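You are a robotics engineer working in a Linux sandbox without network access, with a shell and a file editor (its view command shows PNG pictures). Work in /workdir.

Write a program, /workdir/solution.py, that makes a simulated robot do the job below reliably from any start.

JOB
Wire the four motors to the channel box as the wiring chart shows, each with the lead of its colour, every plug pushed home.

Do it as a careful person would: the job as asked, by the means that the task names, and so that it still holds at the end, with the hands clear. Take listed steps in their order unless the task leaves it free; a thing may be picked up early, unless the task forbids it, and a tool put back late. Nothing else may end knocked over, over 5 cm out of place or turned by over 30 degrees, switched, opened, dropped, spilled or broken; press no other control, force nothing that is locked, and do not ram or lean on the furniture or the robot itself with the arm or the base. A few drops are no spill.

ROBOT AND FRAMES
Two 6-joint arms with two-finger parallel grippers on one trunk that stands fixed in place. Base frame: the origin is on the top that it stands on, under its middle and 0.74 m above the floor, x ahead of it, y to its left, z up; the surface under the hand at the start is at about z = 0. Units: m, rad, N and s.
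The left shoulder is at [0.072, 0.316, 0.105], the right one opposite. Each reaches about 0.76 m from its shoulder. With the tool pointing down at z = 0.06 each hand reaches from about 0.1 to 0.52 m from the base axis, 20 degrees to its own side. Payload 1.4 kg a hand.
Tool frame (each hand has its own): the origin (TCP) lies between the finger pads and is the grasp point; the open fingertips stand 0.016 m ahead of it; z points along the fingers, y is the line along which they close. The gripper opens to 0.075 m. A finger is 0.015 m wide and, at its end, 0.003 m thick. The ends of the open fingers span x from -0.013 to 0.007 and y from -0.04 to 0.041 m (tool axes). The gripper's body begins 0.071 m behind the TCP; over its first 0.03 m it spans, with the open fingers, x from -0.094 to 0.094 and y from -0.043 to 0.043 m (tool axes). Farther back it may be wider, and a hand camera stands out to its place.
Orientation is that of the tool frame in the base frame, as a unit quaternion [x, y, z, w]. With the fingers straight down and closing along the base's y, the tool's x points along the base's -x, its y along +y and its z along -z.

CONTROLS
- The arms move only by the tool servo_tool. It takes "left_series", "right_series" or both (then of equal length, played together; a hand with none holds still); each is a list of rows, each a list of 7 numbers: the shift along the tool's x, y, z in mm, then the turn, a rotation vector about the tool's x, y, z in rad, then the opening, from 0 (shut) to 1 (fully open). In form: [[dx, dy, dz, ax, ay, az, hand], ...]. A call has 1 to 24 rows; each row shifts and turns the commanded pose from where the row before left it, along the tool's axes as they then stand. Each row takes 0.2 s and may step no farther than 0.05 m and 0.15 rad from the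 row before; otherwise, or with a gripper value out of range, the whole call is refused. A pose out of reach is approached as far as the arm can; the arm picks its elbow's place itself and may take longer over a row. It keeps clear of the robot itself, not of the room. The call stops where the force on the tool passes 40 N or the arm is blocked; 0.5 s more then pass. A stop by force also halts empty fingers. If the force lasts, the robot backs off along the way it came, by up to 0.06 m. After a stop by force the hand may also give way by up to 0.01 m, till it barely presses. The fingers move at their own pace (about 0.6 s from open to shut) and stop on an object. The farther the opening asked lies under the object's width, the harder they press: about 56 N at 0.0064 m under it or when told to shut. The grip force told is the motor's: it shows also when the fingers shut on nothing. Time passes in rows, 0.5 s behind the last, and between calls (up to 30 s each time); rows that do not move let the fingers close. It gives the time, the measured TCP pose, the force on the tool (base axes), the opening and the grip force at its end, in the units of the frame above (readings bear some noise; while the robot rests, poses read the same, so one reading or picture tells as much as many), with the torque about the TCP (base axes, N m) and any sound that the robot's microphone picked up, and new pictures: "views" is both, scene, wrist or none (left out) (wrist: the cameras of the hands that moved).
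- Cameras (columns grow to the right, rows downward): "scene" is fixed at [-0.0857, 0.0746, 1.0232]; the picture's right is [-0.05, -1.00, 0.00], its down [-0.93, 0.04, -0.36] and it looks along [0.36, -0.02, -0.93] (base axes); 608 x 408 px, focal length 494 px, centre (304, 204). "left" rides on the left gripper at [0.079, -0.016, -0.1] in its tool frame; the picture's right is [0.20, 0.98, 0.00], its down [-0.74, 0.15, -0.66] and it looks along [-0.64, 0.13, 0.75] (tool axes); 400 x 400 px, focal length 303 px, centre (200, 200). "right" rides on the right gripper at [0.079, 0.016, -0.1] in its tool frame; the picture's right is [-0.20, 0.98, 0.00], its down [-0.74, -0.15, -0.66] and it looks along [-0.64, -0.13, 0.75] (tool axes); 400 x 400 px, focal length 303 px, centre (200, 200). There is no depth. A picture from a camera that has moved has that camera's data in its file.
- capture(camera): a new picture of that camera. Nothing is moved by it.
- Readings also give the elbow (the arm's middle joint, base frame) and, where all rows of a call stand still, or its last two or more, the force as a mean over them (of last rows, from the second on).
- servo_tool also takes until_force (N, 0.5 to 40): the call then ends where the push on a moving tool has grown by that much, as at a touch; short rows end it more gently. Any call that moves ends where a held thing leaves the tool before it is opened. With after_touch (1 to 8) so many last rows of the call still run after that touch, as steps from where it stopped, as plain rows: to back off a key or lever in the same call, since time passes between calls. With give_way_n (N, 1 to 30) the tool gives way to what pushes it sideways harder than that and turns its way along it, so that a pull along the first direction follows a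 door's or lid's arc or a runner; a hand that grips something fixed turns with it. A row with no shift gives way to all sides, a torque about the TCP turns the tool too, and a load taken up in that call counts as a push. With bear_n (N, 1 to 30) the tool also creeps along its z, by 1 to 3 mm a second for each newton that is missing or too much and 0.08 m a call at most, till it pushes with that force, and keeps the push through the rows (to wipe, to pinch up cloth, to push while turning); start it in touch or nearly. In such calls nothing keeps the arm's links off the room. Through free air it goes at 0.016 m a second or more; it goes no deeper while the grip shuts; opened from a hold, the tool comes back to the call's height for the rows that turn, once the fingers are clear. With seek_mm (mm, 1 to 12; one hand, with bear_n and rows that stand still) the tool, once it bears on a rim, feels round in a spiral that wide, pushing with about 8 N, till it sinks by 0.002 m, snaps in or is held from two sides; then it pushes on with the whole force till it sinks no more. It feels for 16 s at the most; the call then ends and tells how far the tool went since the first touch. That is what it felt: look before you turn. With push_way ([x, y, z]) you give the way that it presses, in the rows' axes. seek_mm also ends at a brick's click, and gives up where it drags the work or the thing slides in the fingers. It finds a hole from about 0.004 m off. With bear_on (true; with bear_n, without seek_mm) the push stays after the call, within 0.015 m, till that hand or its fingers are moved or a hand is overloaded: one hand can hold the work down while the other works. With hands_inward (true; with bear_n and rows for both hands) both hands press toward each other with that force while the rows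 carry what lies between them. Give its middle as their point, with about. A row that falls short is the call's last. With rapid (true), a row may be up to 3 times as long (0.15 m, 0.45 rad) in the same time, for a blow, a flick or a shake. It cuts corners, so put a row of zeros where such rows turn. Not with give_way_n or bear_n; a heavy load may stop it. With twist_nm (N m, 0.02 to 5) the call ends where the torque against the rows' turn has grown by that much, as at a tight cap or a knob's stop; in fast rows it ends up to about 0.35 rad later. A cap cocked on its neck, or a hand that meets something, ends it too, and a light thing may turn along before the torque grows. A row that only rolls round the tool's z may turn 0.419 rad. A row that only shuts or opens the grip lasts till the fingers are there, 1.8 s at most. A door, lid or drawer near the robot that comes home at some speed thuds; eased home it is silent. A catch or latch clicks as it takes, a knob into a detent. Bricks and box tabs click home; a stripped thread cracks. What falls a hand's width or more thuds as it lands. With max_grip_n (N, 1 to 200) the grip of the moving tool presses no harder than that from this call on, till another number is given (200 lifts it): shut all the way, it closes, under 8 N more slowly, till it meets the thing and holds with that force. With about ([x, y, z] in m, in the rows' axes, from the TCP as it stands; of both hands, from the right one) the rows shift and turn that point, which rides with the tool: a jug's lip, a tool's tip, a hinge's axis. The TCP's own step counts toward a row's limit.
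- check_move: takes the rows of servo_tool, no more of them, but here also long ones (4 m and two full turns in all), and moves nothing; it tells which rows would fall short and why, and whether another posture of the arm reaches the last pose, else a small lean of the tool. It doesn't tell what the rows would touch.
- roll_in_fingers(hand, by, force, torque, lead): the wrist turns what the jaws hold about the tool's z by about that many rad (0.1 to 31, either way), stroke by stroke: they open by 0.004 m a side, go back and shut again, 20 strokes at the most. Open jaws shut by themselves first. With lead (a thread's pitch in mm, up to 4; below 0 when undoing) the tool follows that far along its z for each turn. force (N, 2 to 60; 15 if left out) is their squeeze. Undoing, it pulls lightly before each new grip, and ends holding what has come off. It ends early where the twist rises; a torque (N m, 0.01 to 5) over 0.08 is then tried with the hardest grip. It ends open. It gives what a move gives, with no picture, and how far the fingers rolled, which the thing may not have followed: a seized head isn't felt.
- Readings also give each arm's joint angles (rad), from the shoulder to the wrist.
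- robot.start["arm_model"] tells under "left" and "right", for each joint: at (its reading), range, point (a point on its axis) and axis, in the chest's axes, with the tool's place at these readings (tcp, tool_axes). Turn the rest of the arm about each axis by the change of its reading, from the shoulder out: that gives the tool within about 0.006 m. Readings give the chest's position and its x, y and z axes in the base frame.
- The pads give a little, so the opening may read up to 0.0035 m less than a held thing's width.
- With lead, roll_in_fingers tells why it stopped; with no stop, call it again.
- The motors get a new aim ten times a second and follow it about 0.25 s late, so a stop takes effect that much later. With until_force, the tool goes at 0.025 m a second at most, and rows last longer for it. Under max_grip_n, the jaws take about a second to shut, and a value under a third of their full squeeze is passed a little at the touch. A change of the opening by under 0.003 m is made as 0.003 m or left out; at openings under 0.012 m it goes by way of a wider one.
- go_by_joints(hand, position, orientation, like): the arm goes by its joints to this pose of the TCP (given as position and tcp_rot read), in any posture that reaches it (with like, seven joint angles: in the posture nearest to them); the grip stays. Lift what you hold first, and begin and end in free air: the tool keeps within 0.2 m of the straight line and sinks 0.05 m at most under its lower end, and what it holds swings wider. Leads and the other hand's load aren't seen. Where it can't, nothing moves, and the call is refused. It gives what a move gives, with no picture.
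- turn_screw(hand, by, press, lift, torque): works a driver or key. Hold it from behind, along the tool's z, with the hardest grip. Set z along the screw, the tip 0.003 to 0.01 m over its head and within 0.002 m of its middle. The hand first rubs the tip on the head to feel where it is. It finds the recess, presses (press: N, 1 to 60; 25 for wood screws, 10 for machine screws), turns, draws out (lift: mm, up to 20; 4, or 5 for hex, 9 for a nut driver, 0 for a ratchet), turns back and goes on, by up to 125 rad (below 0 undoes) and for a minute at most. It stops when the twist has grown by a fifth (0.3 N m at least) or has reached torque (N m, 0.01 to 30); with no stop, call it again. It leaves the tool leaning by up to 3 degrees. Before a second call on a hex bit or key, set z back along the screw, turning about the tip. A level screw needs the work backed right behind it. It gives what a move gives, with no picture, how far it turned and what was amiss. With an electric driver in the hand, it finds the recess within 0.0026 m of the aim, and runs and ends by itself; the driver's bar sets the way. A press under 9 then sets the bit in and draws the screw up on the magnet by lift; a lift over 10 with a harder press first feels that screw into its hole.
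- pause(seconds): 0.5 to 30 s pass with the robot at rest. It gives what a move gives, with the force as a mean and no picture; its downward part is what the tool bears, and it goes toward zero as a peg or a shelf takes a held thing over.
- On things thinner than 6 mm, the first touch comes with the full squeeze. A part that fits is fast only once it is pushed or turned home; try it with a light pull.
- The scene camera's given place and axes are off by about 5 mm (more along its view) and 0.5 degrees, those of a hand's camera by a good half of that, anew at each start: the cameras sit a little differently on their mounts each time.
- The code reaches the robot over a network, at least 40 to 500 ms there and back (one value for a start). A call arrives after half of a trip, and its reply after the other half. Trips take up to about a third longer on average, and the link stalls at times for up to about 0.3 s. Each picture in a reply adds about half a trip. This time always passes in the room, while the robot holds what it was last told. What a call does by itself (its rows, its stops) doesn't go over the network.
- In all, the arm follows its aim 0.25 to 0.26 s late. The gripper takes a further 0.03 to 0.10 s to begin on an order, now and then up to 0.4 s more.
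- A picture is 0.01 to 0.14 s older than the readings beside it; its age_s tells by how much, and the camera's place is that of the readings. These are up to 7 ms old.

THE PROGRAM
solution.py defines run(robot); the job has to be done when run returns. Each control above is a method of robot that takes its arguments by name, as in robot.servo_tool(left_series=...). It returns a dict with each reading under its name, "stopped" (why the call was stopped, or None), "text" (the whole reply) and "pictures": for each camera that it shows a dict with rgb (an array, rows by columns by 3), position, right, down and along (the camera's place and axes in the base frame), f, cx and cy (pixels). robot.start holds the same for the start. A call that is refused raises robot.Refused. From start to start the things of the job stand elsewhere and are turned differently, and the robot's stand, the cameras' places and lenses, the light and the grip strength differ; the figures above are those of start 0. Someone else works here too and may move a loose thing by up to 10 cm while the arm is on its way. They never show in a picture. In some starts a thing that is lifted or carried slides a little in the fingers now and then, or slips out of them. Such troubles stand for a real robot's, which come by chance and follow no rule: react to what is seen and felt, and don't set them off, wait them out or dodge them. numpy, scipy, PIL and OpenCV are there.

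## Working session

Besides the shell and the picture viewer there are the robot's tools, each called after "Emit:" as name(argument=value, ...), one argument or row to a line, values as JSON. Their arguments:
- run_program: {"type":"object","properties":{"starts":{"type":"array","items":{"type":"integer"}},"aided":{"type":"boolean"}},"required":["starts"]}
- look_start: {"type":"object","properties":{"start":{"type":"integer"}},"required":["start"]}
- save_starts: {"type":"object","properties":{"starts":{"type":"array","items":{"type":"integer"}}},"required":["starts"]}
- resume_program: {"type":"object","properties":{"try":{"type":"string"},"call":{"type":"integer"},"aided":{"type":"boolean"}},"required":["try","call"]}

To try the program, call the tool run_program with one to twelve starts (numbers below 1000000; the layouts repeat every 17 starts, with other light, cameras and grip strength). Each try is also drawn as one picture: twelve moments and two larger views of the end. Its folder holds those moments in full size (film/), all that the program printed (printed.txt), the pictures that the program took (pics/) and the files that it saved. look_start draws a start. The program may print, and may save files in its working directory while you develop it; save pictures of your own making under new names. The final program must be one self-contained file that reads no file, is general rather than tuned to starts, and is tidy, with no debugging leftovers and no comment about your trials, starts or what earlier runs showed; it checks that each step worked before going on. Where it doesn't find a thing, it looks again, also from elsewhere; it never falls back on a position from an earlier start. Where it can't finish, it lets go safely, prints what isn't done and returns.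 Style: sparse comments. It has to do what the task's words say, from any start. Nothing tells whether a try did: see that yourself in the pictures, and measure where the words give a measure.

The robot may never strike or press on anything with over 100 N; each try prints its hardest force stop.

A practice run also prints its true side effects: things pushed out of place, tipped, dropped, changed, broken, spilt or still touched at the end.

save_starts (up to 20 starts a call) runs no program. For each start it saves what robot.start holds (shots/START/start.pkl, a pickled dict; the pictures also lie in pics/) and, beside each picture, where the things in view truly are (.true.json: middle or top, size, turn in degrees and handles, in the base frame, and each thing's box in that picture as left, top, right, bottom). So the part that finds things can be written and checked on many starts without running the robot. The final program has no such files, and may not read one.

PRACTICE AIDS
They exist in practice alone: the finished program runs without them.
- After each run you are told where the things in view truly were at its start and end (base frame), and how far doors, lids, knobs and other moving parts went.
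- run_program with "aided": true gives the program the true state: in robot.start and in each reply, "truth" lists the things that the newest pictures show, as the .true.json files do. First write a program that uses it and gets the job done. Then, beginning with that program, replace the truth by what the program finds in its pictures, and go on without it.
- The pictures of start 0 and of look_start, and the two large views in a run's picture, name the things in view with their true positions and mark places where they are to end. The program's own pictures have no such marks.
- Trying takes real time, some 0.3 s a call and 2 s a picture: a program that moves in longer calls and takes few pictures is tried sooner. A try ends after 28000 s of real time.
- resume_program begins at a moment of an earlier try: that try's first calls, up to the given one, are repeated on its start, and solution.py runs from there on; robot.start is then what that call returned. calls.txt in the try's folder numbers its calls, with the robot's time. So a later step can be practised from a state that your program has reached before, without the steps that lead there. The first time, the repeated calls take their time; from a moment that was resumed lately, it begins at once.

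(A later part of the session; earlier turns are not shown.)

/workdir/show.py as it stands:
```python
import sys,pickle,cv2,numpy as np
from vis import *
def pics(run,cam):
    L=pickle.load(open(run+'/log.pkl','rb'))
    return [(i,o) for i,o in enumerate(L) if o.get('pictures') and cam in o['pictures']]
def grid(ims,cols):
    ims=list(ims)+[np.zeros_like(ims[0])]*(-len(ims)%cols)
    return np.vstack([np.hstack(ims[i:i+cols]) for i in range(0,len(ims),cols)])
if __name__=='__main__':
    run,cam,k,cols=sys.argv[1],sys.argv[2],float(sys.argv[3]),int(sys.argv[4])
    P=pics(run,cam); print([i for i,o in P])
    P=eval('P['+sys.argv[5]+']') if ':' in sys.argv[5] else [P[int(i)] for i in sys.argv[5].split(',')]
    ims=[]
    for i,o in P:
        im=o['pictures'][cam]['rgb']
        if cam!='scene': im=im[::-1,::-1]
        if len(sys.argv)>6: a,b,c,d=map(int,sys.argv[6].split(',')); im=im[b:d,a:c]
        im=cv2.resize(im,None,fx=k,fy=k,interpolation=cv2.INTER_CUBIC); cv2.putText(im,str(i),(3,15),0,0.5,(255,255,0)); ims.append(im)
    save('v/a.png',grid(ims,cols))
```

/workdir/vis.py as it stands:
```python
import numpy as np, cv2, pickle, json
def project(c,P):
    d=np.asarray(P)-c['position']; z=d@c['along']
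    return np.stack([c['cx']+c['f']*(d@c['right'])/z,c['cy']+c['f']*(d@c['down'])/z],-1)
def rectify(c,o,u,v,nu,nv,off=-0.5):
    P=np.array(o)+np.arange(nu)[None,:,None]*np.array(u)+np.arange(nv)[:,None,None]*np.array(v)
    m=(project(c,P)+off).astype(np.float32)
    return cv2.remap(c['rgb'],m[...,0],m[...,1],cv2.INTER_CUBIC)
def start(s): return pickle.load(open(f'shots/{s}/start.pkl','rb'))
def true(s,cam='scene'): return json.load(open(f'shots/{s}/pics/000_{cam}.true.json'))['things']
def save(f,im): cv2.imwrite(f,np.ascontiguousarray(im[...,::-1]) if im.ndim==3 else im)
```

```bash
mkdir -p /workdir/src && cd /workdir && cat > src/a_head.py <<'EOF'
"""Wires the motors of a test rig to its channel box as the wiring chart shows."""
import cv2
import numpy as np
from scipy.ndimage import map_coordinates
from scipy.optimize import least_squares
from scipy.spatial.transform import Rotation

HANDS = ("left", "right")
UP = np.array([0.0, 0.0, 1.0])


class Setback(Exception):
    """A step did not work out; the job may go on after a fresh look."""


def rot(v):
    angle = np.linalg.norm(v)
    if angle < 1e-12:
        return np.eye(3)
    x, y, z = np.asarray(v) / angle
    k = np.array([[0, -z, y], [z, 0, -x], [-y, x, 0]])
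    return np.eye(3) + np.sin(angle) * k + (1 - np.cos(angle)) * k @ k


def rotvec(R):
    return Rotation.from_matrix(R).as_rotvec()


def wrap(angle):
    return (angle + np.pi) % (2 * np.pi) - np.pi


def frame(p=(0, 0, 0), R=None):
    T = np.eye(4)
    T[:3, 3] = p
    if R is not None:
        T[:3, :3] = R
    return T


def inverse(T):
    return frame(-T[:3, :3].T @ T[:3, 3], T[:3, :3].T)


def apply(T, points):
    return np.asarray(points) @ T[:3, :3].T + T[:3, 3]


def flat(x, y, z, yaw):
    return frame((x, y, z), rot(UP * yaw))


def tool_pose(p, yaw, pitch):
    """Fingers down, leaning by pitch toward the heading yaw; the camera looks that way too."""
    return frame(p, rot(UP * yaw) @ rot([0, np.pi - pitch, 0]))


def shifted(T, by):
    return frame(T[:3, 3] + by, T[:3, :3])


def heading(T):
    return np.arctan2(-T[0, 1], T[1, 1])

EOF
cat > src/b_arm.py <<'EOF'

# ---------------------------------------------------------------- arms

class Kinematics:
    JOINTS = [0, 1, 3, 4, 5, 6]

    def __init__(self, start, hand):
        model, chest = start["arm_model"][hand], np.array(start["chest position"])
        self.rest, self.limits, points, axes = (
            np.array(model[key])[self.JOINTS] for key in ("at", "range", "point", "axis"))
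        self.points = points + chest
        self.axes = axes / np.linalg.norm(axes, axis=1)[:, None]
        self.tool = frame(model["tcp"] + chest, Rotation.from_matrix(np.transpose(model["tool_axes"])).as_matrix())
        self.base = self.points[0]

    def chain(self, q):
        """The tool's pose and the joints' points and axes."""
        R, t, points, axes = np.eye(3), np.zeros(3), [], []
        for point, axis, turn in zip(self.points, self.axes, q - self.rest):
            points.append(R @ point + t)
            axes.append(R @ axis)
            R = R @ rot(axis * turn)
            t = points[-1] - R @ point
        return frame(t, R) @ self.tool, np.array(points), np.array(axes)

    def pose(self, q):
        return self.chain(q)[0]

    def jacobian(self, q):
        T, points, axes = self.chain(q)
        return T, np.vstack([np.cross(axes, T[:3, 3] - points).T, axes.T])

    def solve(self, goal, seed=None):
        if seed is None:
            out = goal[:3, 3] - 0.18 * goal[:3, 2] - self.base
            bearing = np.arctan2(out[1], out[0])
            seed = [bearing * self.axes[0, 2], 0.3, 1.6, 1.1, 1.57, 0.0]
            roll = self.chain(np.array(seed))[2][5, 2]
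            seed[5] = wrap(heading(goal) - bearing) * np.sign(roll)
        q, weight = np.array(seed), np.repeat([1, 0.2], 3)
        for _ in range(25):
            T, J = self.jacobian(q)
            error = weight * np.r_[goal[:3, 3] - T[:3, 3], rotvec(goal[:3, :3] @ T[:3, :3].T)]
            if np.linalg.norm(error) < 2e-5:
                return q
            J *= weight[:, None]
            step = np.linalg.solve(J.T @ J + 1e-5 * np.eye(6), J.T @ error)
            q = q + step * min(1, 0.5 / np.abs(step).max())
        return None

    def margin(self, q):
        """How far the joints are from their limits and the elbow from being stretched."""
        if q is None:
            return -1.0
        return min((q - self.limits[:, 0]).min(), (self.limits[:, 1] - q).min(), q[2] - 0.3)


class Arm:
    """Steers one arm by its joints, making up for their friction and for the offsets of their readings."""
    STIFFNESS = np.array([80, 80, 80, 13, 10, 10.0])
    FRICTION = np.array([8, 18, 20, 21, 17, 13]) * 1e-3

    def __init__(self, robot, hand):
        self.robot, self.hand = robot, hand
        self.kin = Kinematics(robot.start, hand)
        self.offset = np.zeros(6)
        self.band = np.array([-self.FRICTION, self.FRICTION])
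        self.opening, self.sounds, self.adrift = 1.0, [], False
        self.take(robot.start)
        self.command = self.read_pose

    def take(self, reply):
        hand = self.hand
        angles = np.array(reply[hand + "_joint angles"])[Kinematics.JOINTS]
        self.read_pose = frame(reply[hand + "_position"], self.kin.pose(angles)[:3, :3])
        refined = self.kin.solve(self.read_pose, angles)
        self.q = angles if refined is None else refined
        self.gap = reply[hand + "_finger_gap"]
        self.reply = reply
        if reply.get("heard"):
            self.sounds.append(str(reply["heard"]))

    @property
    def pose(self):
        return self.kin.pose(self.q + self.offset)

    def joints_for(self, goal, seed=None):
        q = self.kin.solve(goal, None if seed is None else seed + self.offset)
        return None if q is None else q - self.offset

    def send(self, aims, rest=2, **options):
        """Plays joint aims as rows; False if the robot stopped on the way."""
        rows = []
        for aim in aims:
            goal = self.kin.pose(aim)
            shift, turn = goal[:3, 3] - self.command[:3, 3], rotvec(self.command[:3, :3].T @ goal[:3, :3])
            count = int(max(np.linalg.norm(shift) / 0.045, np.linalg.norm(turn) / 0.14)) + 1
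            for k in range(count):
                R = self.command[:3, :3] @ rot(turn * k / count)
                rows.append(np.r_[R.T @ shift * 1000 / count, turn / count, self.opening].tolist())
            self.command, self.aim = goal, aim
        rows += [[0.0] * 6 + [self.opening]] * rest
        for k in range(0, len(rows), 24):
            self.take(self.robot.servo_tool(**{self.hand + "_series": rows[k:k + 24]}, **options))
            if self.reply["stopped"]:
                self.command, self.aim, self.adrift = self.read_pose, self.q, True
                return False
        return True

    def follow(self, path, rest=2, learn=True):
        """Runs through joint readings, with each aim led ahead by the joint's friction."""
        path = np.array([self.q, *path])
        speed = np.diff(path, axis=0)
        way = np.clip(np.vstack([speed, speed[-1:]]) * len(speed) / 0.002, -1, 1)
        aims = path + self.band.mean(0) + way * (self.band[1] - self.band[0]) / 2
        before = self.q
        if not self.send(aims, rest):
            return False
        lag = aims[-1] - self.q
        if learn and rest >= 2:
            for side, sign in enumerate((-1, 1)):
                moved = (sign * way[-1] >= 1) & (sign * (self.q - before) > 0.004) & (abs(lag) < 0.06)
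                self.band[side, moved] += 0.4 * (lag - self.band[side])[moved]
        return True

    def line(self, start, goal, seed, step=0.035):
        """Joint readings along a straight line, or None where it leaves the arm's range."""
        end = self.joints_for(goal)
        if self.kin.margin(end) < 0.03:
            return None
        joints = self.kin.chain(end)[2][:, 2] * (end - seed)
        swing = np.sign(self.kin.axes[0, 2]) * (end - seed)[0] + joints[5]
        swing += wrap(heading(goal) - heading(start) - swing)
        lean = rotvec(start[:3, :3].T @ rot(-UP * swing) @ goal[:3, :3])
        shift = goal[:3, 3] - start[:3, 3]
        count = int(max(np.linalg.norm(shift) / step, (abs(swing) + np.linalg.norm(lean)) / 0.12)) + 1
        path = [seed]
        for t in np.arange(1, count + 1) / count:
            R = rot(UP * swing * t) @ start[:3, :3] @ rot(lean * t)
            path.append(self.joints_for(frame(start[:3, 3] + shift * t, R), path[-1]))
            if self.kin.margin(path[-1]) < 0.03 or np.abs(path[-1] - path[-2]).max() > 0.45:
                return None
        return path[1:]

    def move(self, goal, step=0.035, **options):
        path = self.line(self.pose, goal, self.q, step)
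        if path is None:
            raise Setback("a pose is out of reach")
        if not self.follow(path, **options):
            raise Setback("the arm was stopped")

    def set_opening(self, opening):
        self.opening = opening
        self.send([], rest=2)

EOF
cat > src/dev.py <<'EOF'
import pickle, time
LOG=[]
OUT=open('out.txt','w')
def say(*a): print(*[np.round(x,4) if isinstance(x,np.ndarray) else x for x in a],file=OUT,flush=True)
np.set_printoptions(suppress=True,linewidth=200)
EOF
cat > c1.py <<'EOF'
import sys; sys.path.insert(0,'.')
exec(open('src/a_head.py').read()+open('src/b_arm.py').read())
import pickle,time
class R: start=pickle.load(open('shots/7/start.pkl','rb'))
r=np.radians
A={h:Arm(R,h) for h in HANDS}
print(A['left'].kin.points.round(3),A['left'].kin.axes.round(2),A['left'].kin.limits)
np.set_printoptions(suppress=True,linewidth=200,precision=2)
for h,s in (('left',1),('right',-1)):
  for p,yaw,pit in [((0.27,0.3,0.2),60,10),((0.27,0.3,0.2),-60,10),((0.27,0.35,0.22),90,10),((0.27,0.15,0.2),-90,10),((0.27,0.0,0.2),-90,10),((0.3,0.3,0.15),-25,30),((0.3,0.1,0.2),-10,45),((0.2,0.55,0.18),45,0),((0.25,0.45,0.2),30,10)]:
    T=tool_pose((p[0],p[1]*s,p[2]),r(yaw*s),r(pit)); t=time.time(); q=A[h].joints_for(T); t=time.time()-t
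    print(h,p,yaw,pit,q,round(A[h].kin.margin(q),2),round(t,4),A[h].line(A[h].pose,T,A[h].q) is not None)
EOF
python c1.py
```

```text
[[0.06  0.3   0.064]
 [0.08  0.3   0.105]
 [0.191 0.299 0.345]
 [0.443 0.296 0.356]
 [0.482 0.296 0.282]
 [0.443 0.296 0.247]] [[ 0.    0.   -1.  ]
 [ 0.01  1.    0.  ]
 [ 0.01  1.    0.  ]
 [ 0.01  1.    0.  ]
 [ 1.   -0.01  0.  ]
 [-0.    0.02  1.  ]] [[-2.58309  3.01942]
 [-1.53589  2.05949]
 [ 0.03491  3.05433]
 [-1.53589  1.53589]
 [ 0.03491  3.10669]
 [-2.05949  2.05949]]
left (0.27, 0.3, 0.2) 60 10 [-0.06 -0.19  1.67  1.56  1.72  0.98] -0.02 0.0012 False
left (0.27, 0.3, 0.2) -60 10 [ 0.06 -0.19  1.67  1.56  1.43 -0.98] -0.02 0.001 False
left (0.27, 0.35, 0.22) 90 10 [-0.3  -0.14  1.55  1.68  1.74  1.27] -0.15 0.0011 False
left (0.27, 0.15, 0.2) -90 10 [ 0.66 -0.01  1.51  1.53  1.43 -0.9 ] 0.01 0.0009 False
left (0.27, 0.0, 0.2) -90 10 [ 0.98  0.46  0.93  1.61  1.47 -0.58] -0.07 0.001 False
left (0.3, 0.3, 0.15) -25 30 [-0.1  -0.4   2.08  1.    1.31 -0.47] 0.53 0.0011 True
left (0.3, 0.1, 0.2) -10 45 [ 0.87 -0.27  1.89  0.87  2.04  0.54] 0.67 0.0011 True
left (0.2, 0.55, 0.18) 45 0 [-1.02  0.24  1.33  1.57  1.57 -0.24] -0.03 0.0009 False
left (0.25, 0.45, 0.2) 30 10 [-0.66 -0.06  1.57  1.46  1.55 -0.13] 0.07 0.001 True
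right (0.27, 0.3, 0.2) 60 10 [-0.06 -0.19  1.67  1.56  1.72  0.98] -0.02 0.0011 False
right (0.27, 0.3, 0.2) -60 10 [ 0.06 -0.19  1.67  1.56  1.43 -0.98] -0.02 0.0011 False
right (0.27, 0.35, 0.22) 90 10 [-0.3  -0.14  1.55  1.68  1.74  1.27] -0.15 0.0011 False
right (0.27, 0.15, 0.2) -90 10 [ 0.66 -0.01  1.51  1.53  1.43 -0.9 ] 0.01 0.0009 False
right (0.27, 0.0, 0.2) -90 10 [ 0.98  0.46  0.93  1.61  1.47 -0.58] -0.07 0.001 False
right (0.3, 0.3, 0.15) -25 30 [-0.1  -0.4   2.08  1.    1.31 -0.47] 0.53 0.0011 True
right (0.3, 0.1, 0.2) -10 45 [ 0.87 -0.27  1.89  0.87  2.04  0.54] 0.67 0.0011 True
right (0.2, 0.55, 0.18) 45 0 [-1.02  0.24  1.33  1.57  1.57 -0.24] -0.03 0.0009 False
right (0.25, 0.45, 0.2) 30 10 [-0.66 -0.06  1.57  1.46  1.55 -0.13] 0.07 0.0009 True
```

```bash
cd /workdir && cat > e12.py <<'EOF'
r=np.radians
def run(robot):
  try:
    L,R=[Arm(robot,h) for h in HANDS]; LOG.append(robot.start)
    def go(A,p,yaw,pit):
        T=tool_pose(p,r(yaw),r(pit)); A.move(T); say(A.hand,p,(A.pose[:3,3]-p)*1000,np.degrees(rotvec(A.pose[:3,:3]@T[:3,:3].T)),A.band*1000)
    def shot(h): LOG.append(robot.capture(camera=h))
    go(R,(0.28,-0.1,0.13),90,45)
    for yaw in (0,-45,-90):
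        go(L,(0.28,0.1,0.08),yaw,0)
        for g in (1,0.15):
            L.set_opening(g); shot('right')
    go(L,(0.28,0.1,0.022),0,30); go(R,(0.28,-0.08,0.07),90,40); shot('right')
    go(L,(0.25,0.5,0.15),45,10); go(R,(0.28,0.0,0.1),60,10);go(R,(0.2,-0.15,0.1),70,0)
    for g in (1,0.7,0.42,0.15,0):
        for A in (L,R): A.set_opening(g); shot(A.hand)
  finally:
    pickle.dump(LOG,open('log.pkl','wb'))
EOF
cat src/a_head.py src/b_arm.py src/dev.py e12.py > solution.py
```

```text
(no output)
```

Emit:
run_program(
  starts=[7],
  aided=true,
)

```text
start 7: the program ran to its end; ended at 59 s after 42 calls; force stops 0; side effects: none; picture: runs/014_start7/film.png
truly, at the start (base frame, m): blue lead middle [0.226, 0.173, 0.01]; blue plug middle [0.197, 0.279, 0.006], turned 28.0 degrees; blue plug middle [0.236, 0.284, 0.006], turned 15.0 degrees; red lead middle [0.275, -0.139, 0.01]; red plug middle [0.259, -0.03, 0.006], turned 20.0 degrees; red plug middle [0.299, -0.03, 0.006], turned 8.0 degrees; green lead middle [0.304, 0.077, 0.01]; green plug middle [0.283, 0.184, 0.006], turned 23.0 degrees; green plug middle [0.322, 0.186, 0.006], turned 11.0 degrees; black lead middle [0.219, -0.145, 0.01]; black plug middle [0.183, -0.041, 0.006], turned 31.0 degrees; black plug middle [0.223, -0.034, 0.006], turned 18.0 degrees; teal club t-shirt middle [0.319, -0.531, 0.032], its own corners (two of the hem, then the upper outer ends) [[0.315, -0.452, 0.001], [0.323, -0.524, 0.001], [0.221, -0.58, 0.001], [0.396, -0.476, 0.001]], the middle of its top edge [0.297, -0.615, 0.005], 20% lying open; motor test rig middle [0.445, 0.0, 0.045], turned -90.0 degrees; wiring chart middle [0.6, 0.0, 0.133], turned -90.0 degrees
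truly, at the end (base frame, m): blue lead middle [0.226, 0.173, 0.01]; blue plug middle [0.197, 0.279, 0.006], turned 28.0 degrees; blue plug middle [0.236, 0.284, 0.006], turned 15.0 degrees; red lead middle [0.275, -0.139, 0.01]; red plug middle [0.259, -0.03, 0.006], turned 20.0 degrees; red plug middle [0.299, -0.03, 0.006], turned 8.0 degrees; green lead middle [0.307, 0.076, 0.011]; green plug middle [0.283, 0.183, 0.006], turned 27.0 degrees; green plug middle [0.322, 0.186, 0.006], turned 17.0 degrees; black lead middle [0.219, -0.145, 0.01]; black plug middle [0.183, -0.041, 0.006], turned 31.0 degrees; black plug middle [0.223, -0.034, 0.006], turned 18.0 degrees; motor test rig middle [0.445, 0.0, 0.045], turned -90.0 degrees; teal club t-shirt middle [0.319, -0.531, 0.032], its own corners (two of the hem, then the upper outer ends) [[0.315, -0.452, 0.001], [0.323, -0.524, 0.001], [0.221, -0.58, 0.001], [0.396, -0.476, 0.001]], the middle of its top edge [0.297, -0.615, 0.005], 20% lying open; wiring chart middle [0.6, 0.0, 0.133], turned -90.0 degrees
```

```bash
cd /workdir && cat runs/014_start7/out.txt; python show.py runs/014_start7 right 1.3 4 1:9
```

```text
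right (0.28, -0.1, 0.13) [-3.0002 -1.7994 -3.4002] [-0.4702  0.9978  0.0812] [[ -8.     -18.     -20.     -21.     -16.2692 -11.7525]
 [  8.6164  18.      18.014   21.      17.      13.    ]]
left (0.28, 0.1, 0.08) [-3.4004 -1.2    -2.2002] [ 0.3883  0.876  -0.7934] [[ -8.     -18.     -20.     -23.9153 -17.     -13.    ]
 [  4.5315  18.      20.5985  21.      18.5435  15.0829]]
left (0.28, 0.1, 0.08) [ 0.1 -1.2  0.6] [-0.5871 -0.0611  0.3148] [[ -8.     -18.     -20.     -23.9153 -17.     -14.5531]
 [  5.1865  18.      20.5985  21.      18.5435  15.0829]]
left (0.28, 0.1, 0.08) [-1.2     1.4001 -3.6   ] [ 0.4942  0.5852 -0.004 ] [[ -8.     -21.0475 -20.     -23.5186 -17.     -14.101 ]
 [  5.6059  18.      17.9505  21.      19.2615  15.0829]]
left (0.28, 0.1, 0.022) [-0.6001 -0.1996 -1.5997] [ 0.2456  0.2769 -0.1964] [[ -8.     -21.0475 -20.     -23.5497 -17.     -14.101 ]
 [  5.0843  18.      18.3238  21.      19.869   15.8157]]
right (0.28, -0.08, 0.07) [-2.7997 -0.1001 -2.1004] [-0.2896  0.1794  0.0936] [[ -8.     -18.     -20.     -19.6727 -16.2692 -11.7525]
 [  5.8902  19.1246  14.3152  21.      15.238   11.2679]]
left (0.25, 0.5, 0.15) [-2.6001  1.7997 -0.3   ] [-0.0959  0.126   0.2488] [[ -3.7    -21.0475 -20.1982 -23.5497 -16.7375 -11.5458]
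 [  5.0843  17.7258  18.3238  20.3613  19.869   15.8157]]
right (0.28, 0.0, 0.1) [-0.2006 -0.8008  0.4997] [0.1026 0.0256 0.3347] [[ -8.     -18.     -21.6126 -19.6727 -16.2692 -11.7525]
 [  6.3747  20.8493  14.3152  21.3068  16.2843  13.9493]]
right (0.2, -0.15, 0.1) [-0.6     0.5998  0.7001] [-0.1568  0.1112 -0.265 ] [[ -9.1096 -19.3858 -21.6126 -19.6727 -16.2692 -14.7122]
 [  6.3747  20.8493  16.4559  19.2122  16.2054  13.9493]]
[0, 1, 2, 3, 4, 5, 6, 7, 9, 11, 13, 15, 17]
```

View /workdir/v/a.png

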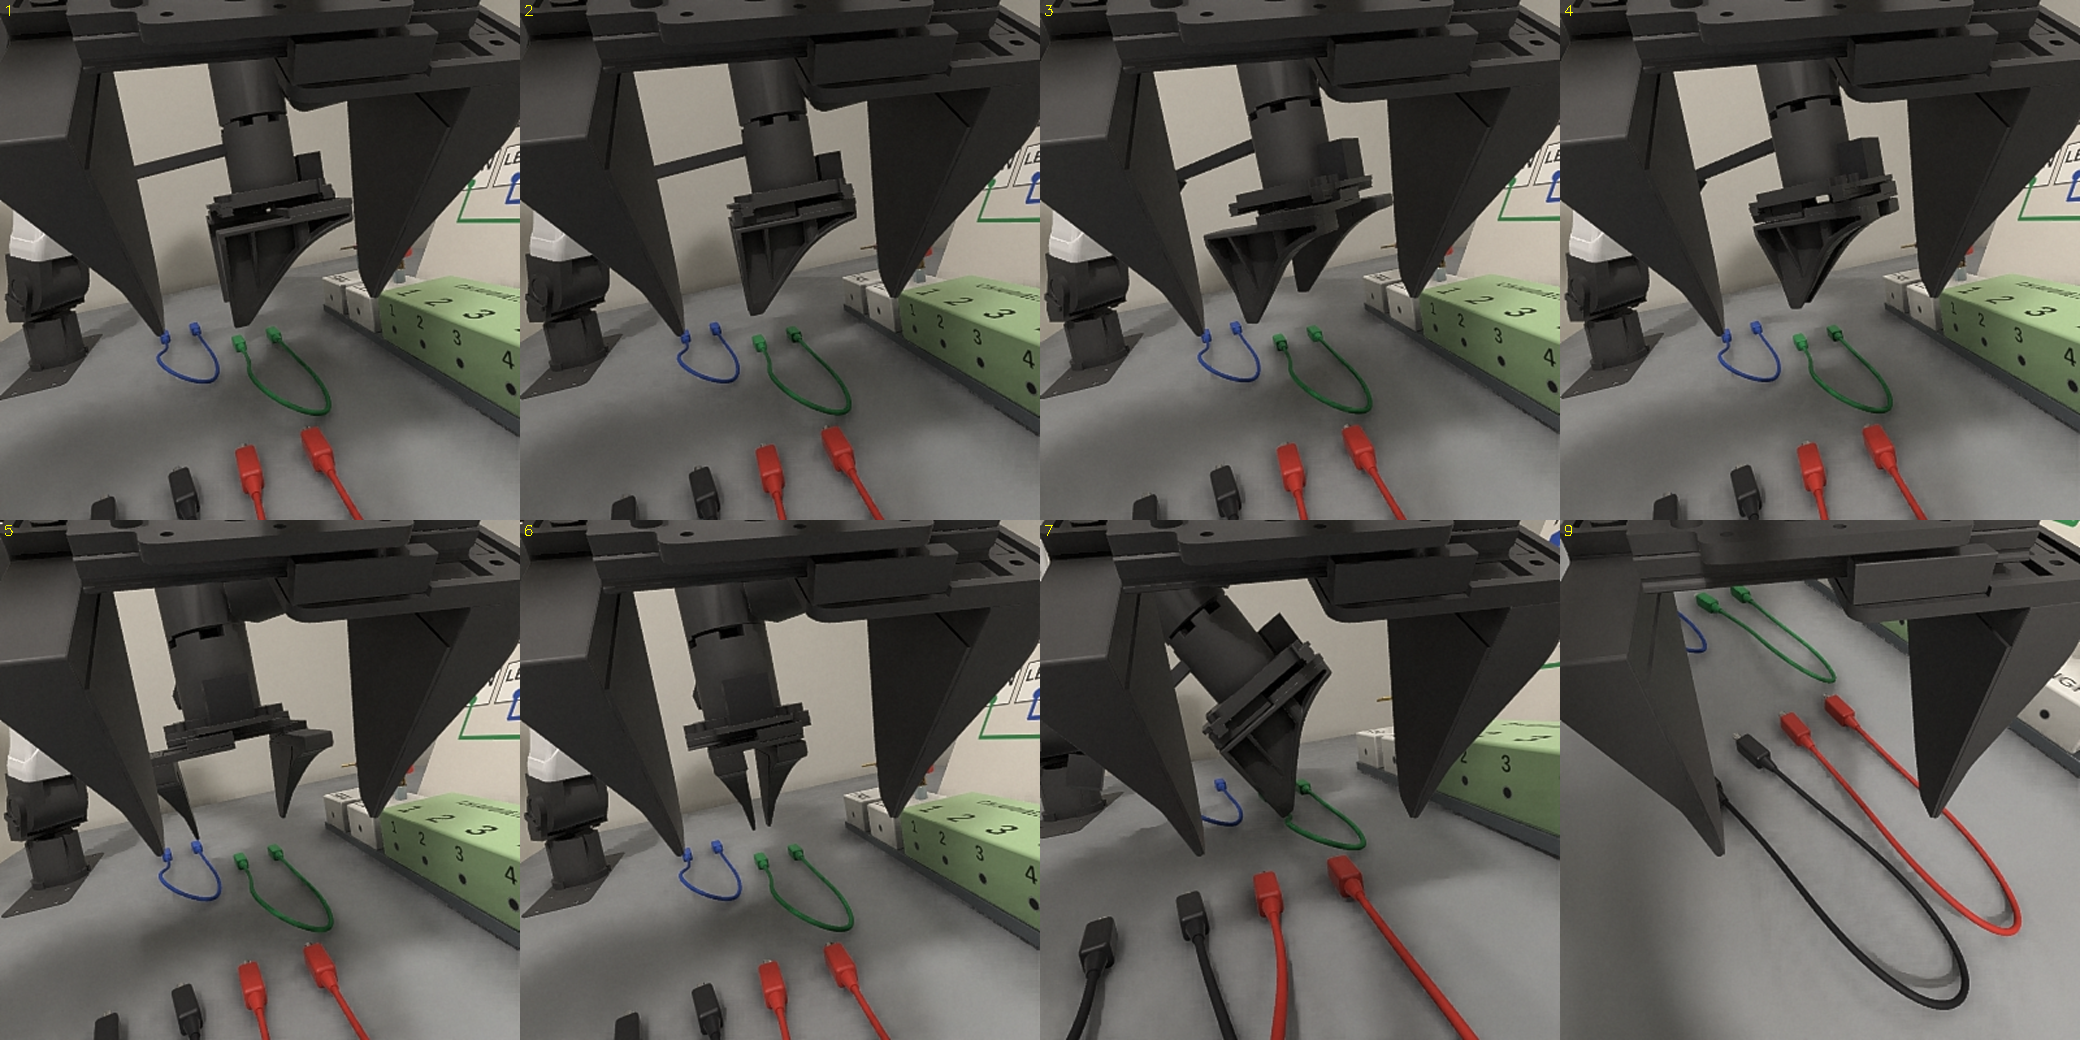

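```bash
cd /workdir && python - <<'EOF'
import pickle,cv2,numpy as np
from vis import *
L=pickle.load(open('runs/014_start7/log.pkl','rb'))
ims=[]
for i in (9,13,15):
    o=L[i]; c=o['pictures']['right']; im=c['rgb'][::-1,::-1]
    im=(255*(im/255.)**0.6).astype(np.uint8)
    im=cv2.resize(im[:300],None,fx=2.5,fy=2.5,interpolation=cv2.INTER_CUBIC); print(o['right_finger_gap']); ims.append(im)
for i in (8,12,14):
    o=L[i]; c=o['pictures']['left']; im=c['rgb'][::-1,::-1]
    im=(255*(im/255.)**0.6).astype(np.uint8)
    im=cv2.resize(im[:300],None,fx=2.5,fy=2.5,interpolation=cv2.INTER_CUBIC); print(o['left_finger_gap']); ims.append(im)
save('v/a.png',np.hstack([np.vstack(ims[:3]),np.vstack(ims[3:])]))
EOF
```

```text
Traceback (most recent call last):
  File "<stdin>", line 8, in <module>
KeyError: 'right_finger_gap'
```

View /workdir/v/a.png

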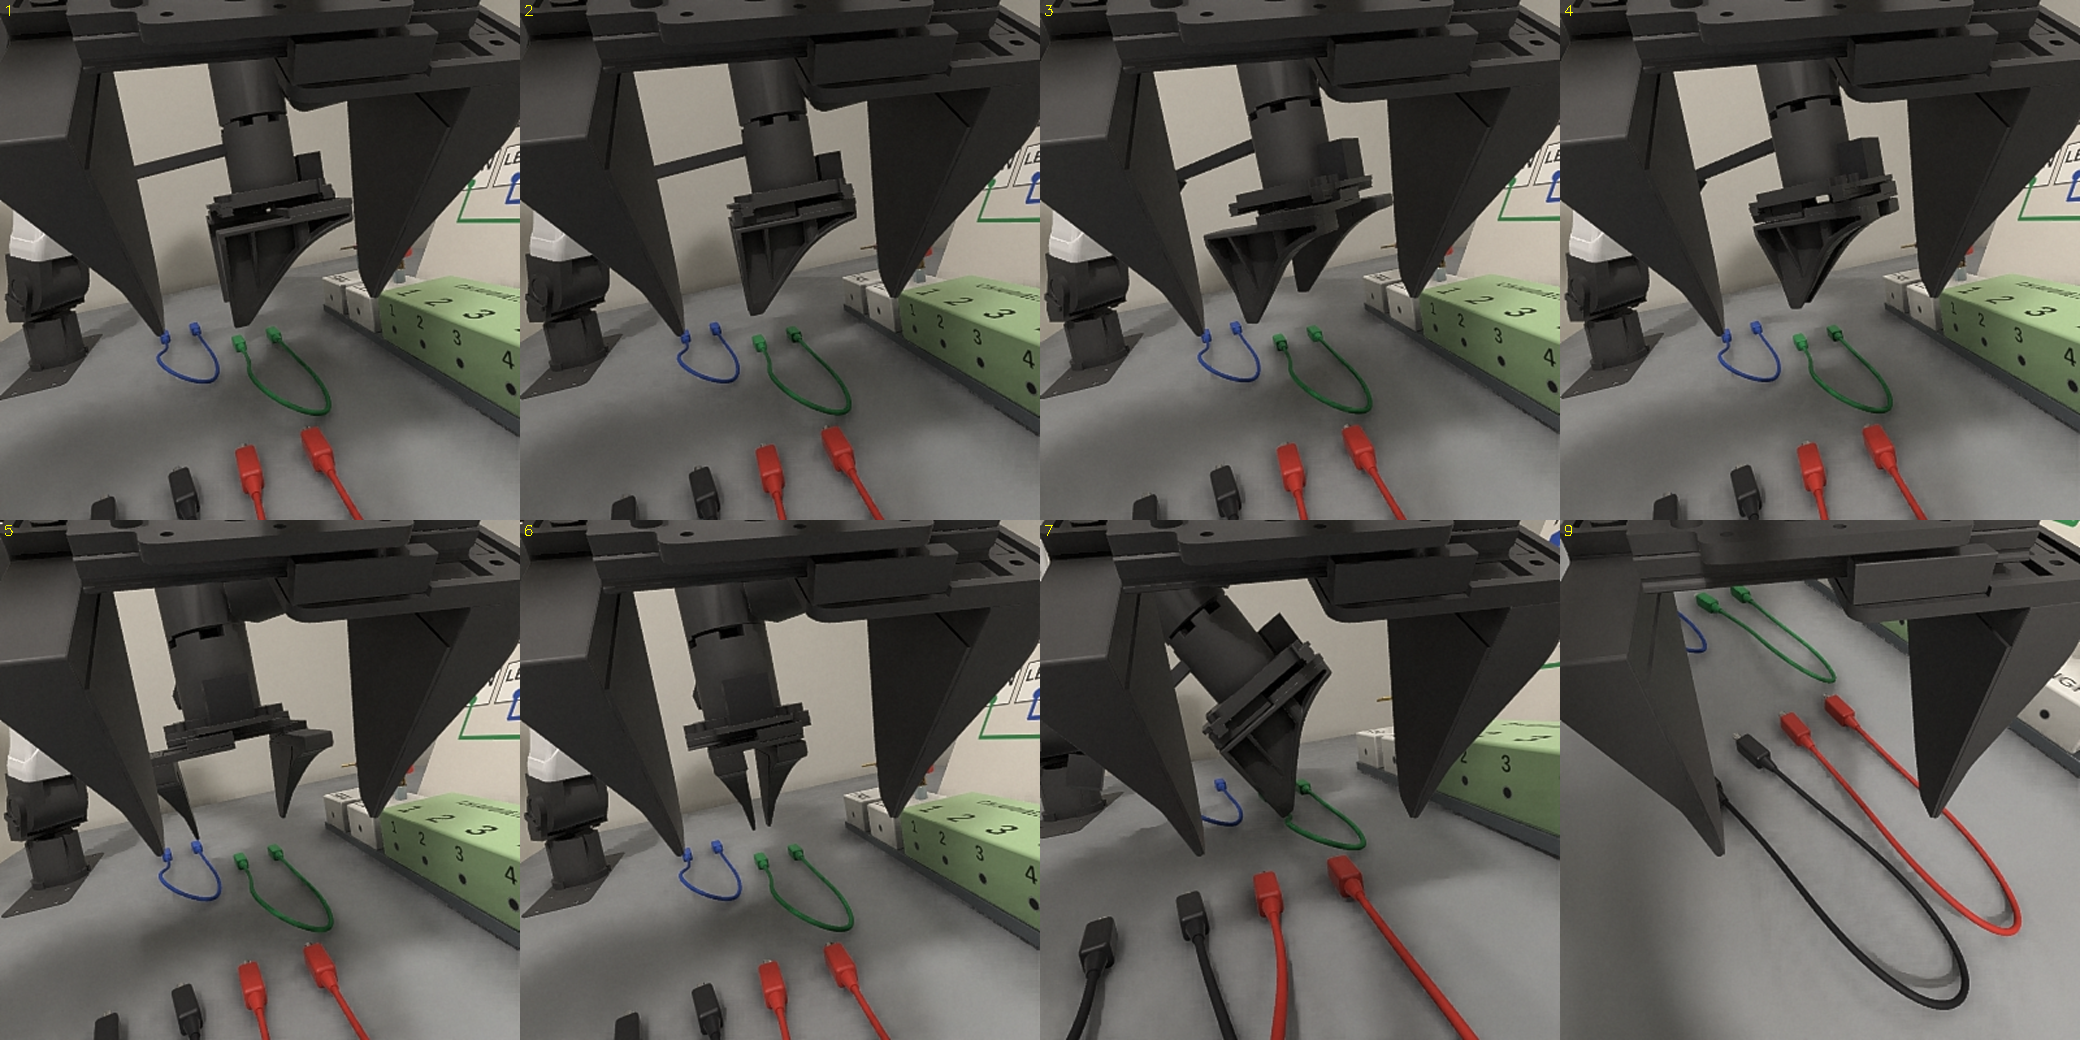

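```bash
cd /workdir && python - <<'EOF'
import pickle,cv2,numpy as np
from vis import *
L=pickle.load(open('runs/014_start7/log.pkl','rb'))
print(L[9].keys(),L[9]['text'])
ims=[]
for h,I in (('right',(9,13,15)),('left',(8,12,14))):
  for i in I:
    o=L[i]; c=o['pictures'][h]; im=c['rgb'][::-1,::-1]
    im=(255*(im/255.)**0.6).astype(np.uint8)
    im=cv2.resize(im[:280],None,fx=2.4,fy=2.4,interpolation=cv2.INTER_CUBIC); ims.append(im)
save('v/a.png',np.hstack([np.vstack(ims[:3]),np.vstack(ims[3:])]))
EOF
```

```text
dict_keys(['stopped', 'text', 'taken', 'truth', 'pictures']) taken
```

View /workdir/v/a.png

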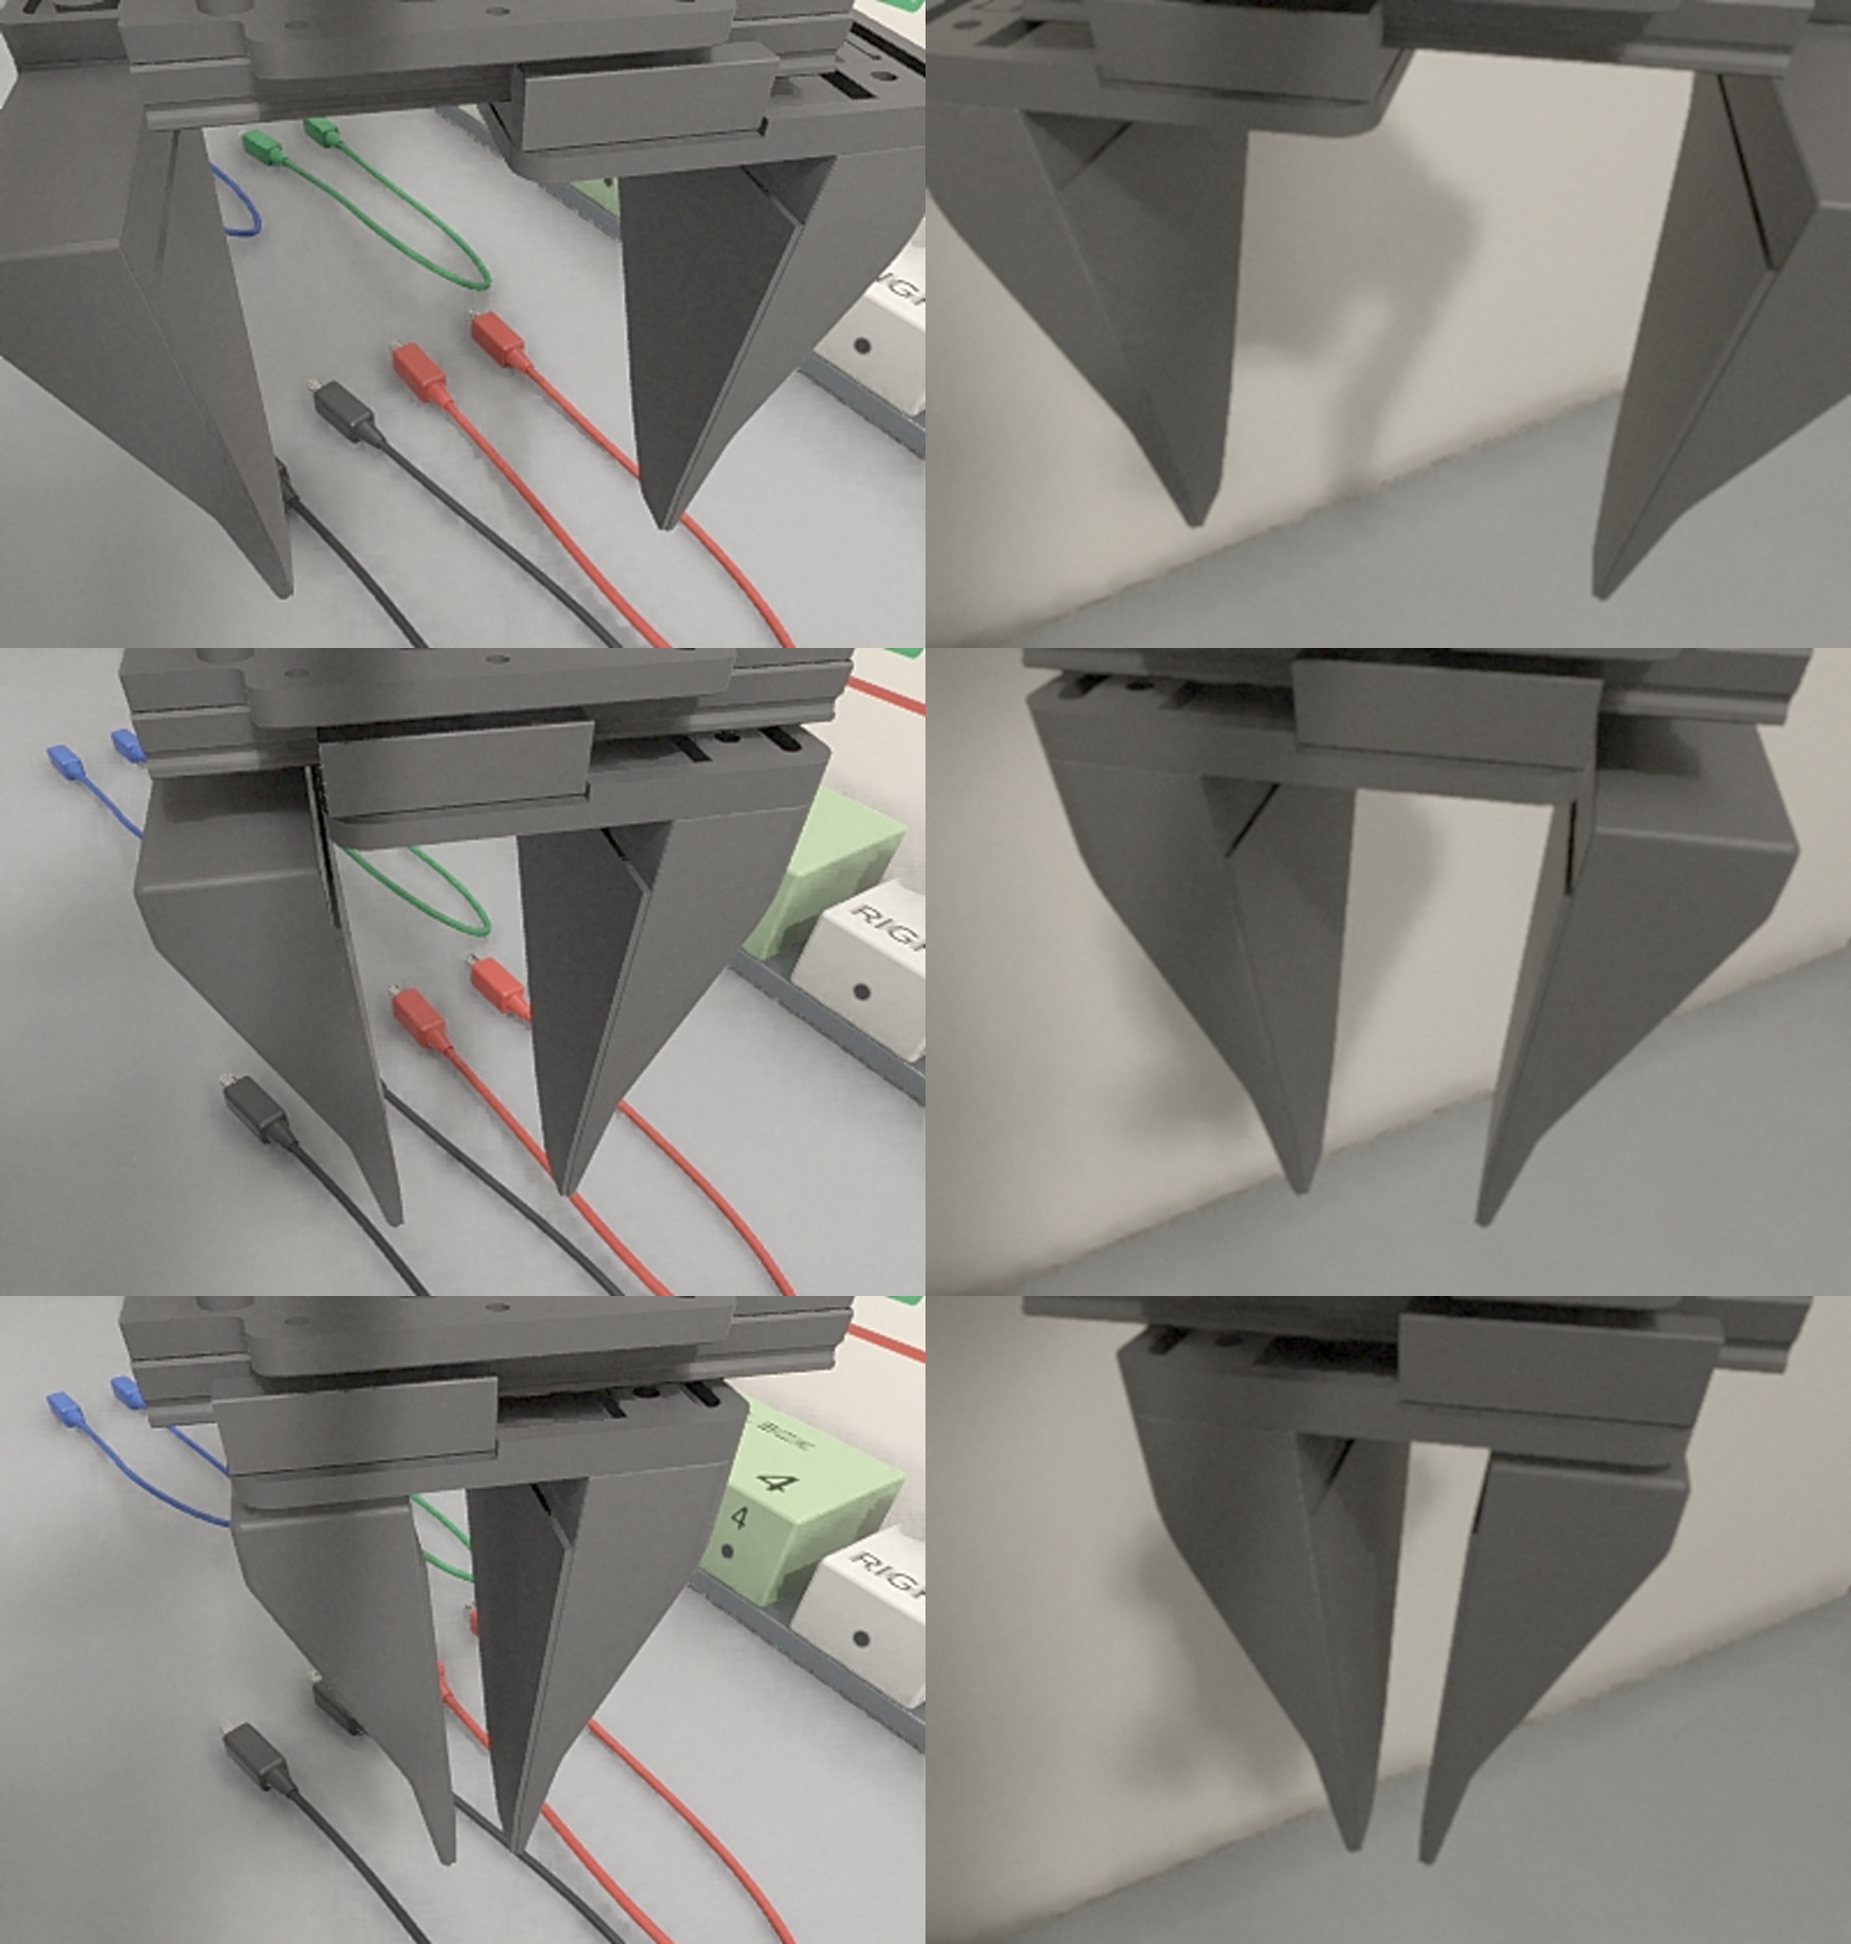

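```bash
cd /workdir && cat > e13.py <<'EOF'
r=np.radians
def run(robot):
  try:
    L,R=[Arm(robot,h) for h in HANDS]; LOG.append(robot.start); robot.start['tag']='start'
    T=robot.start['truth']
    tr=lambda n:[t for t in T if t['name']==n]
    x0,y0,_=tr('motor test rig')[0]['centre']; xc,yc,_=tr('wiring chart')[0]['centre']; dx=x0-0.44
    def go(A,p,yaw,pit,tag=None,g=None):
        G=tool_pose(p,r(yaw),r(pit))
        if g is not None: A.opening=g
        try: A.move(G)
        except Setback as e: say('skip',A.hand,tag,p,yaw,e); return False
        if tag:
            A.send([],rest=1,views='wrist'); o=A.reply; o['tag']=tag; o['hand']=A.hand; o['pictures']={A.hand:o['pictures'][A.hand]}; LOG.append(o)
        return True
    go(R,(0.3,-0.3,0.18),0,20); go(L,(0.22,0.5,0.16),30,15)
    o=robot.capture(camera='scene'); o['tag']='scene'; LOG.append(o); T=T+[t for t in o['truth'] if not any(t['name']==u['name'] and np.linalg.norm(np.subtract(t['centre'],u['centre']))<0.01 for u in T)]
    def hover(A,cols):
        for c in cols:
            if not tr(c+' lead') or not tr(c+' plug'): continue
            P=np.array(tr(c+' plug')[0]['centre']); d=P-tr(c+' lead')[0]['centre']; yaw=np.degrees(np.arctan2(d[1],d[0]))
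            go(A,P+[0,-0.015,0.05],yaw,30,'hover',0.42) or go(A,P+[0,-0.015,0.05],60,30,'hover',0.42)
        A.opening=1
    go(L,(0.27,0.42,0.15),70,15,'survey'); go(L,(0.27,0.27,0.15),80,15,'survey'); hover(L,('green','blue'))
    go(L,(0.27,0.3,0.15),-70,15,'survey')
    go(L,(0.27+dx,y0+0.12,0.12),-20,30,'rig'); go(L,(0.33+dx,y0+0.2,0.09),-55,30,'rig'); go(L,(0.33+dx,y0+0.205,0.05),0,30,'rig',0.15); go(L,(0.33+dx,y0+0.02,0.05),0,30,'rig',0.42)
    go(L,(0.32+dx,y0+0.08,0.09),35,30,'rig',1); go(L,(0.3+dx,yc,0.22),0,48,'chart'); go(L,(0.22,0.5,0.16),30,15)
    go(R,(0.27,-0.15,0.15),80,15,'survey'); go(R,(0.24,0.0,0.13),80,20,'survey'); hover(R,('red','black'))
    go(R,(0.27,-0.1,0.15),-40,15,'survey')
    go(R,(0.27+dx,y0-0.12,0.12),20,30,'rig'); go(R,(0.33+dx,y0-0.2,0.09),55,30,'rig'); go(R,(0.33+dx,y0-0.205,0.05),0,30,'rig',0.15); go(R,(0.33+dx,min(0.08,y0-0.06),0.05),0,30,'rig',0.42)
    go(R,(0.32+dx,y0-0.14,0.09),-25,30,'rig',1); go(R,(0.3+dx,min(yc,0.0),0.22),15,48,'chart')
  finally:
    pickle.dump(LOG,open('log.pkl','wb'))
EOF
cat src/a_head.py src/b_arm.py src/dev.py e13.py > solution.py
```

```text
(no output)
```

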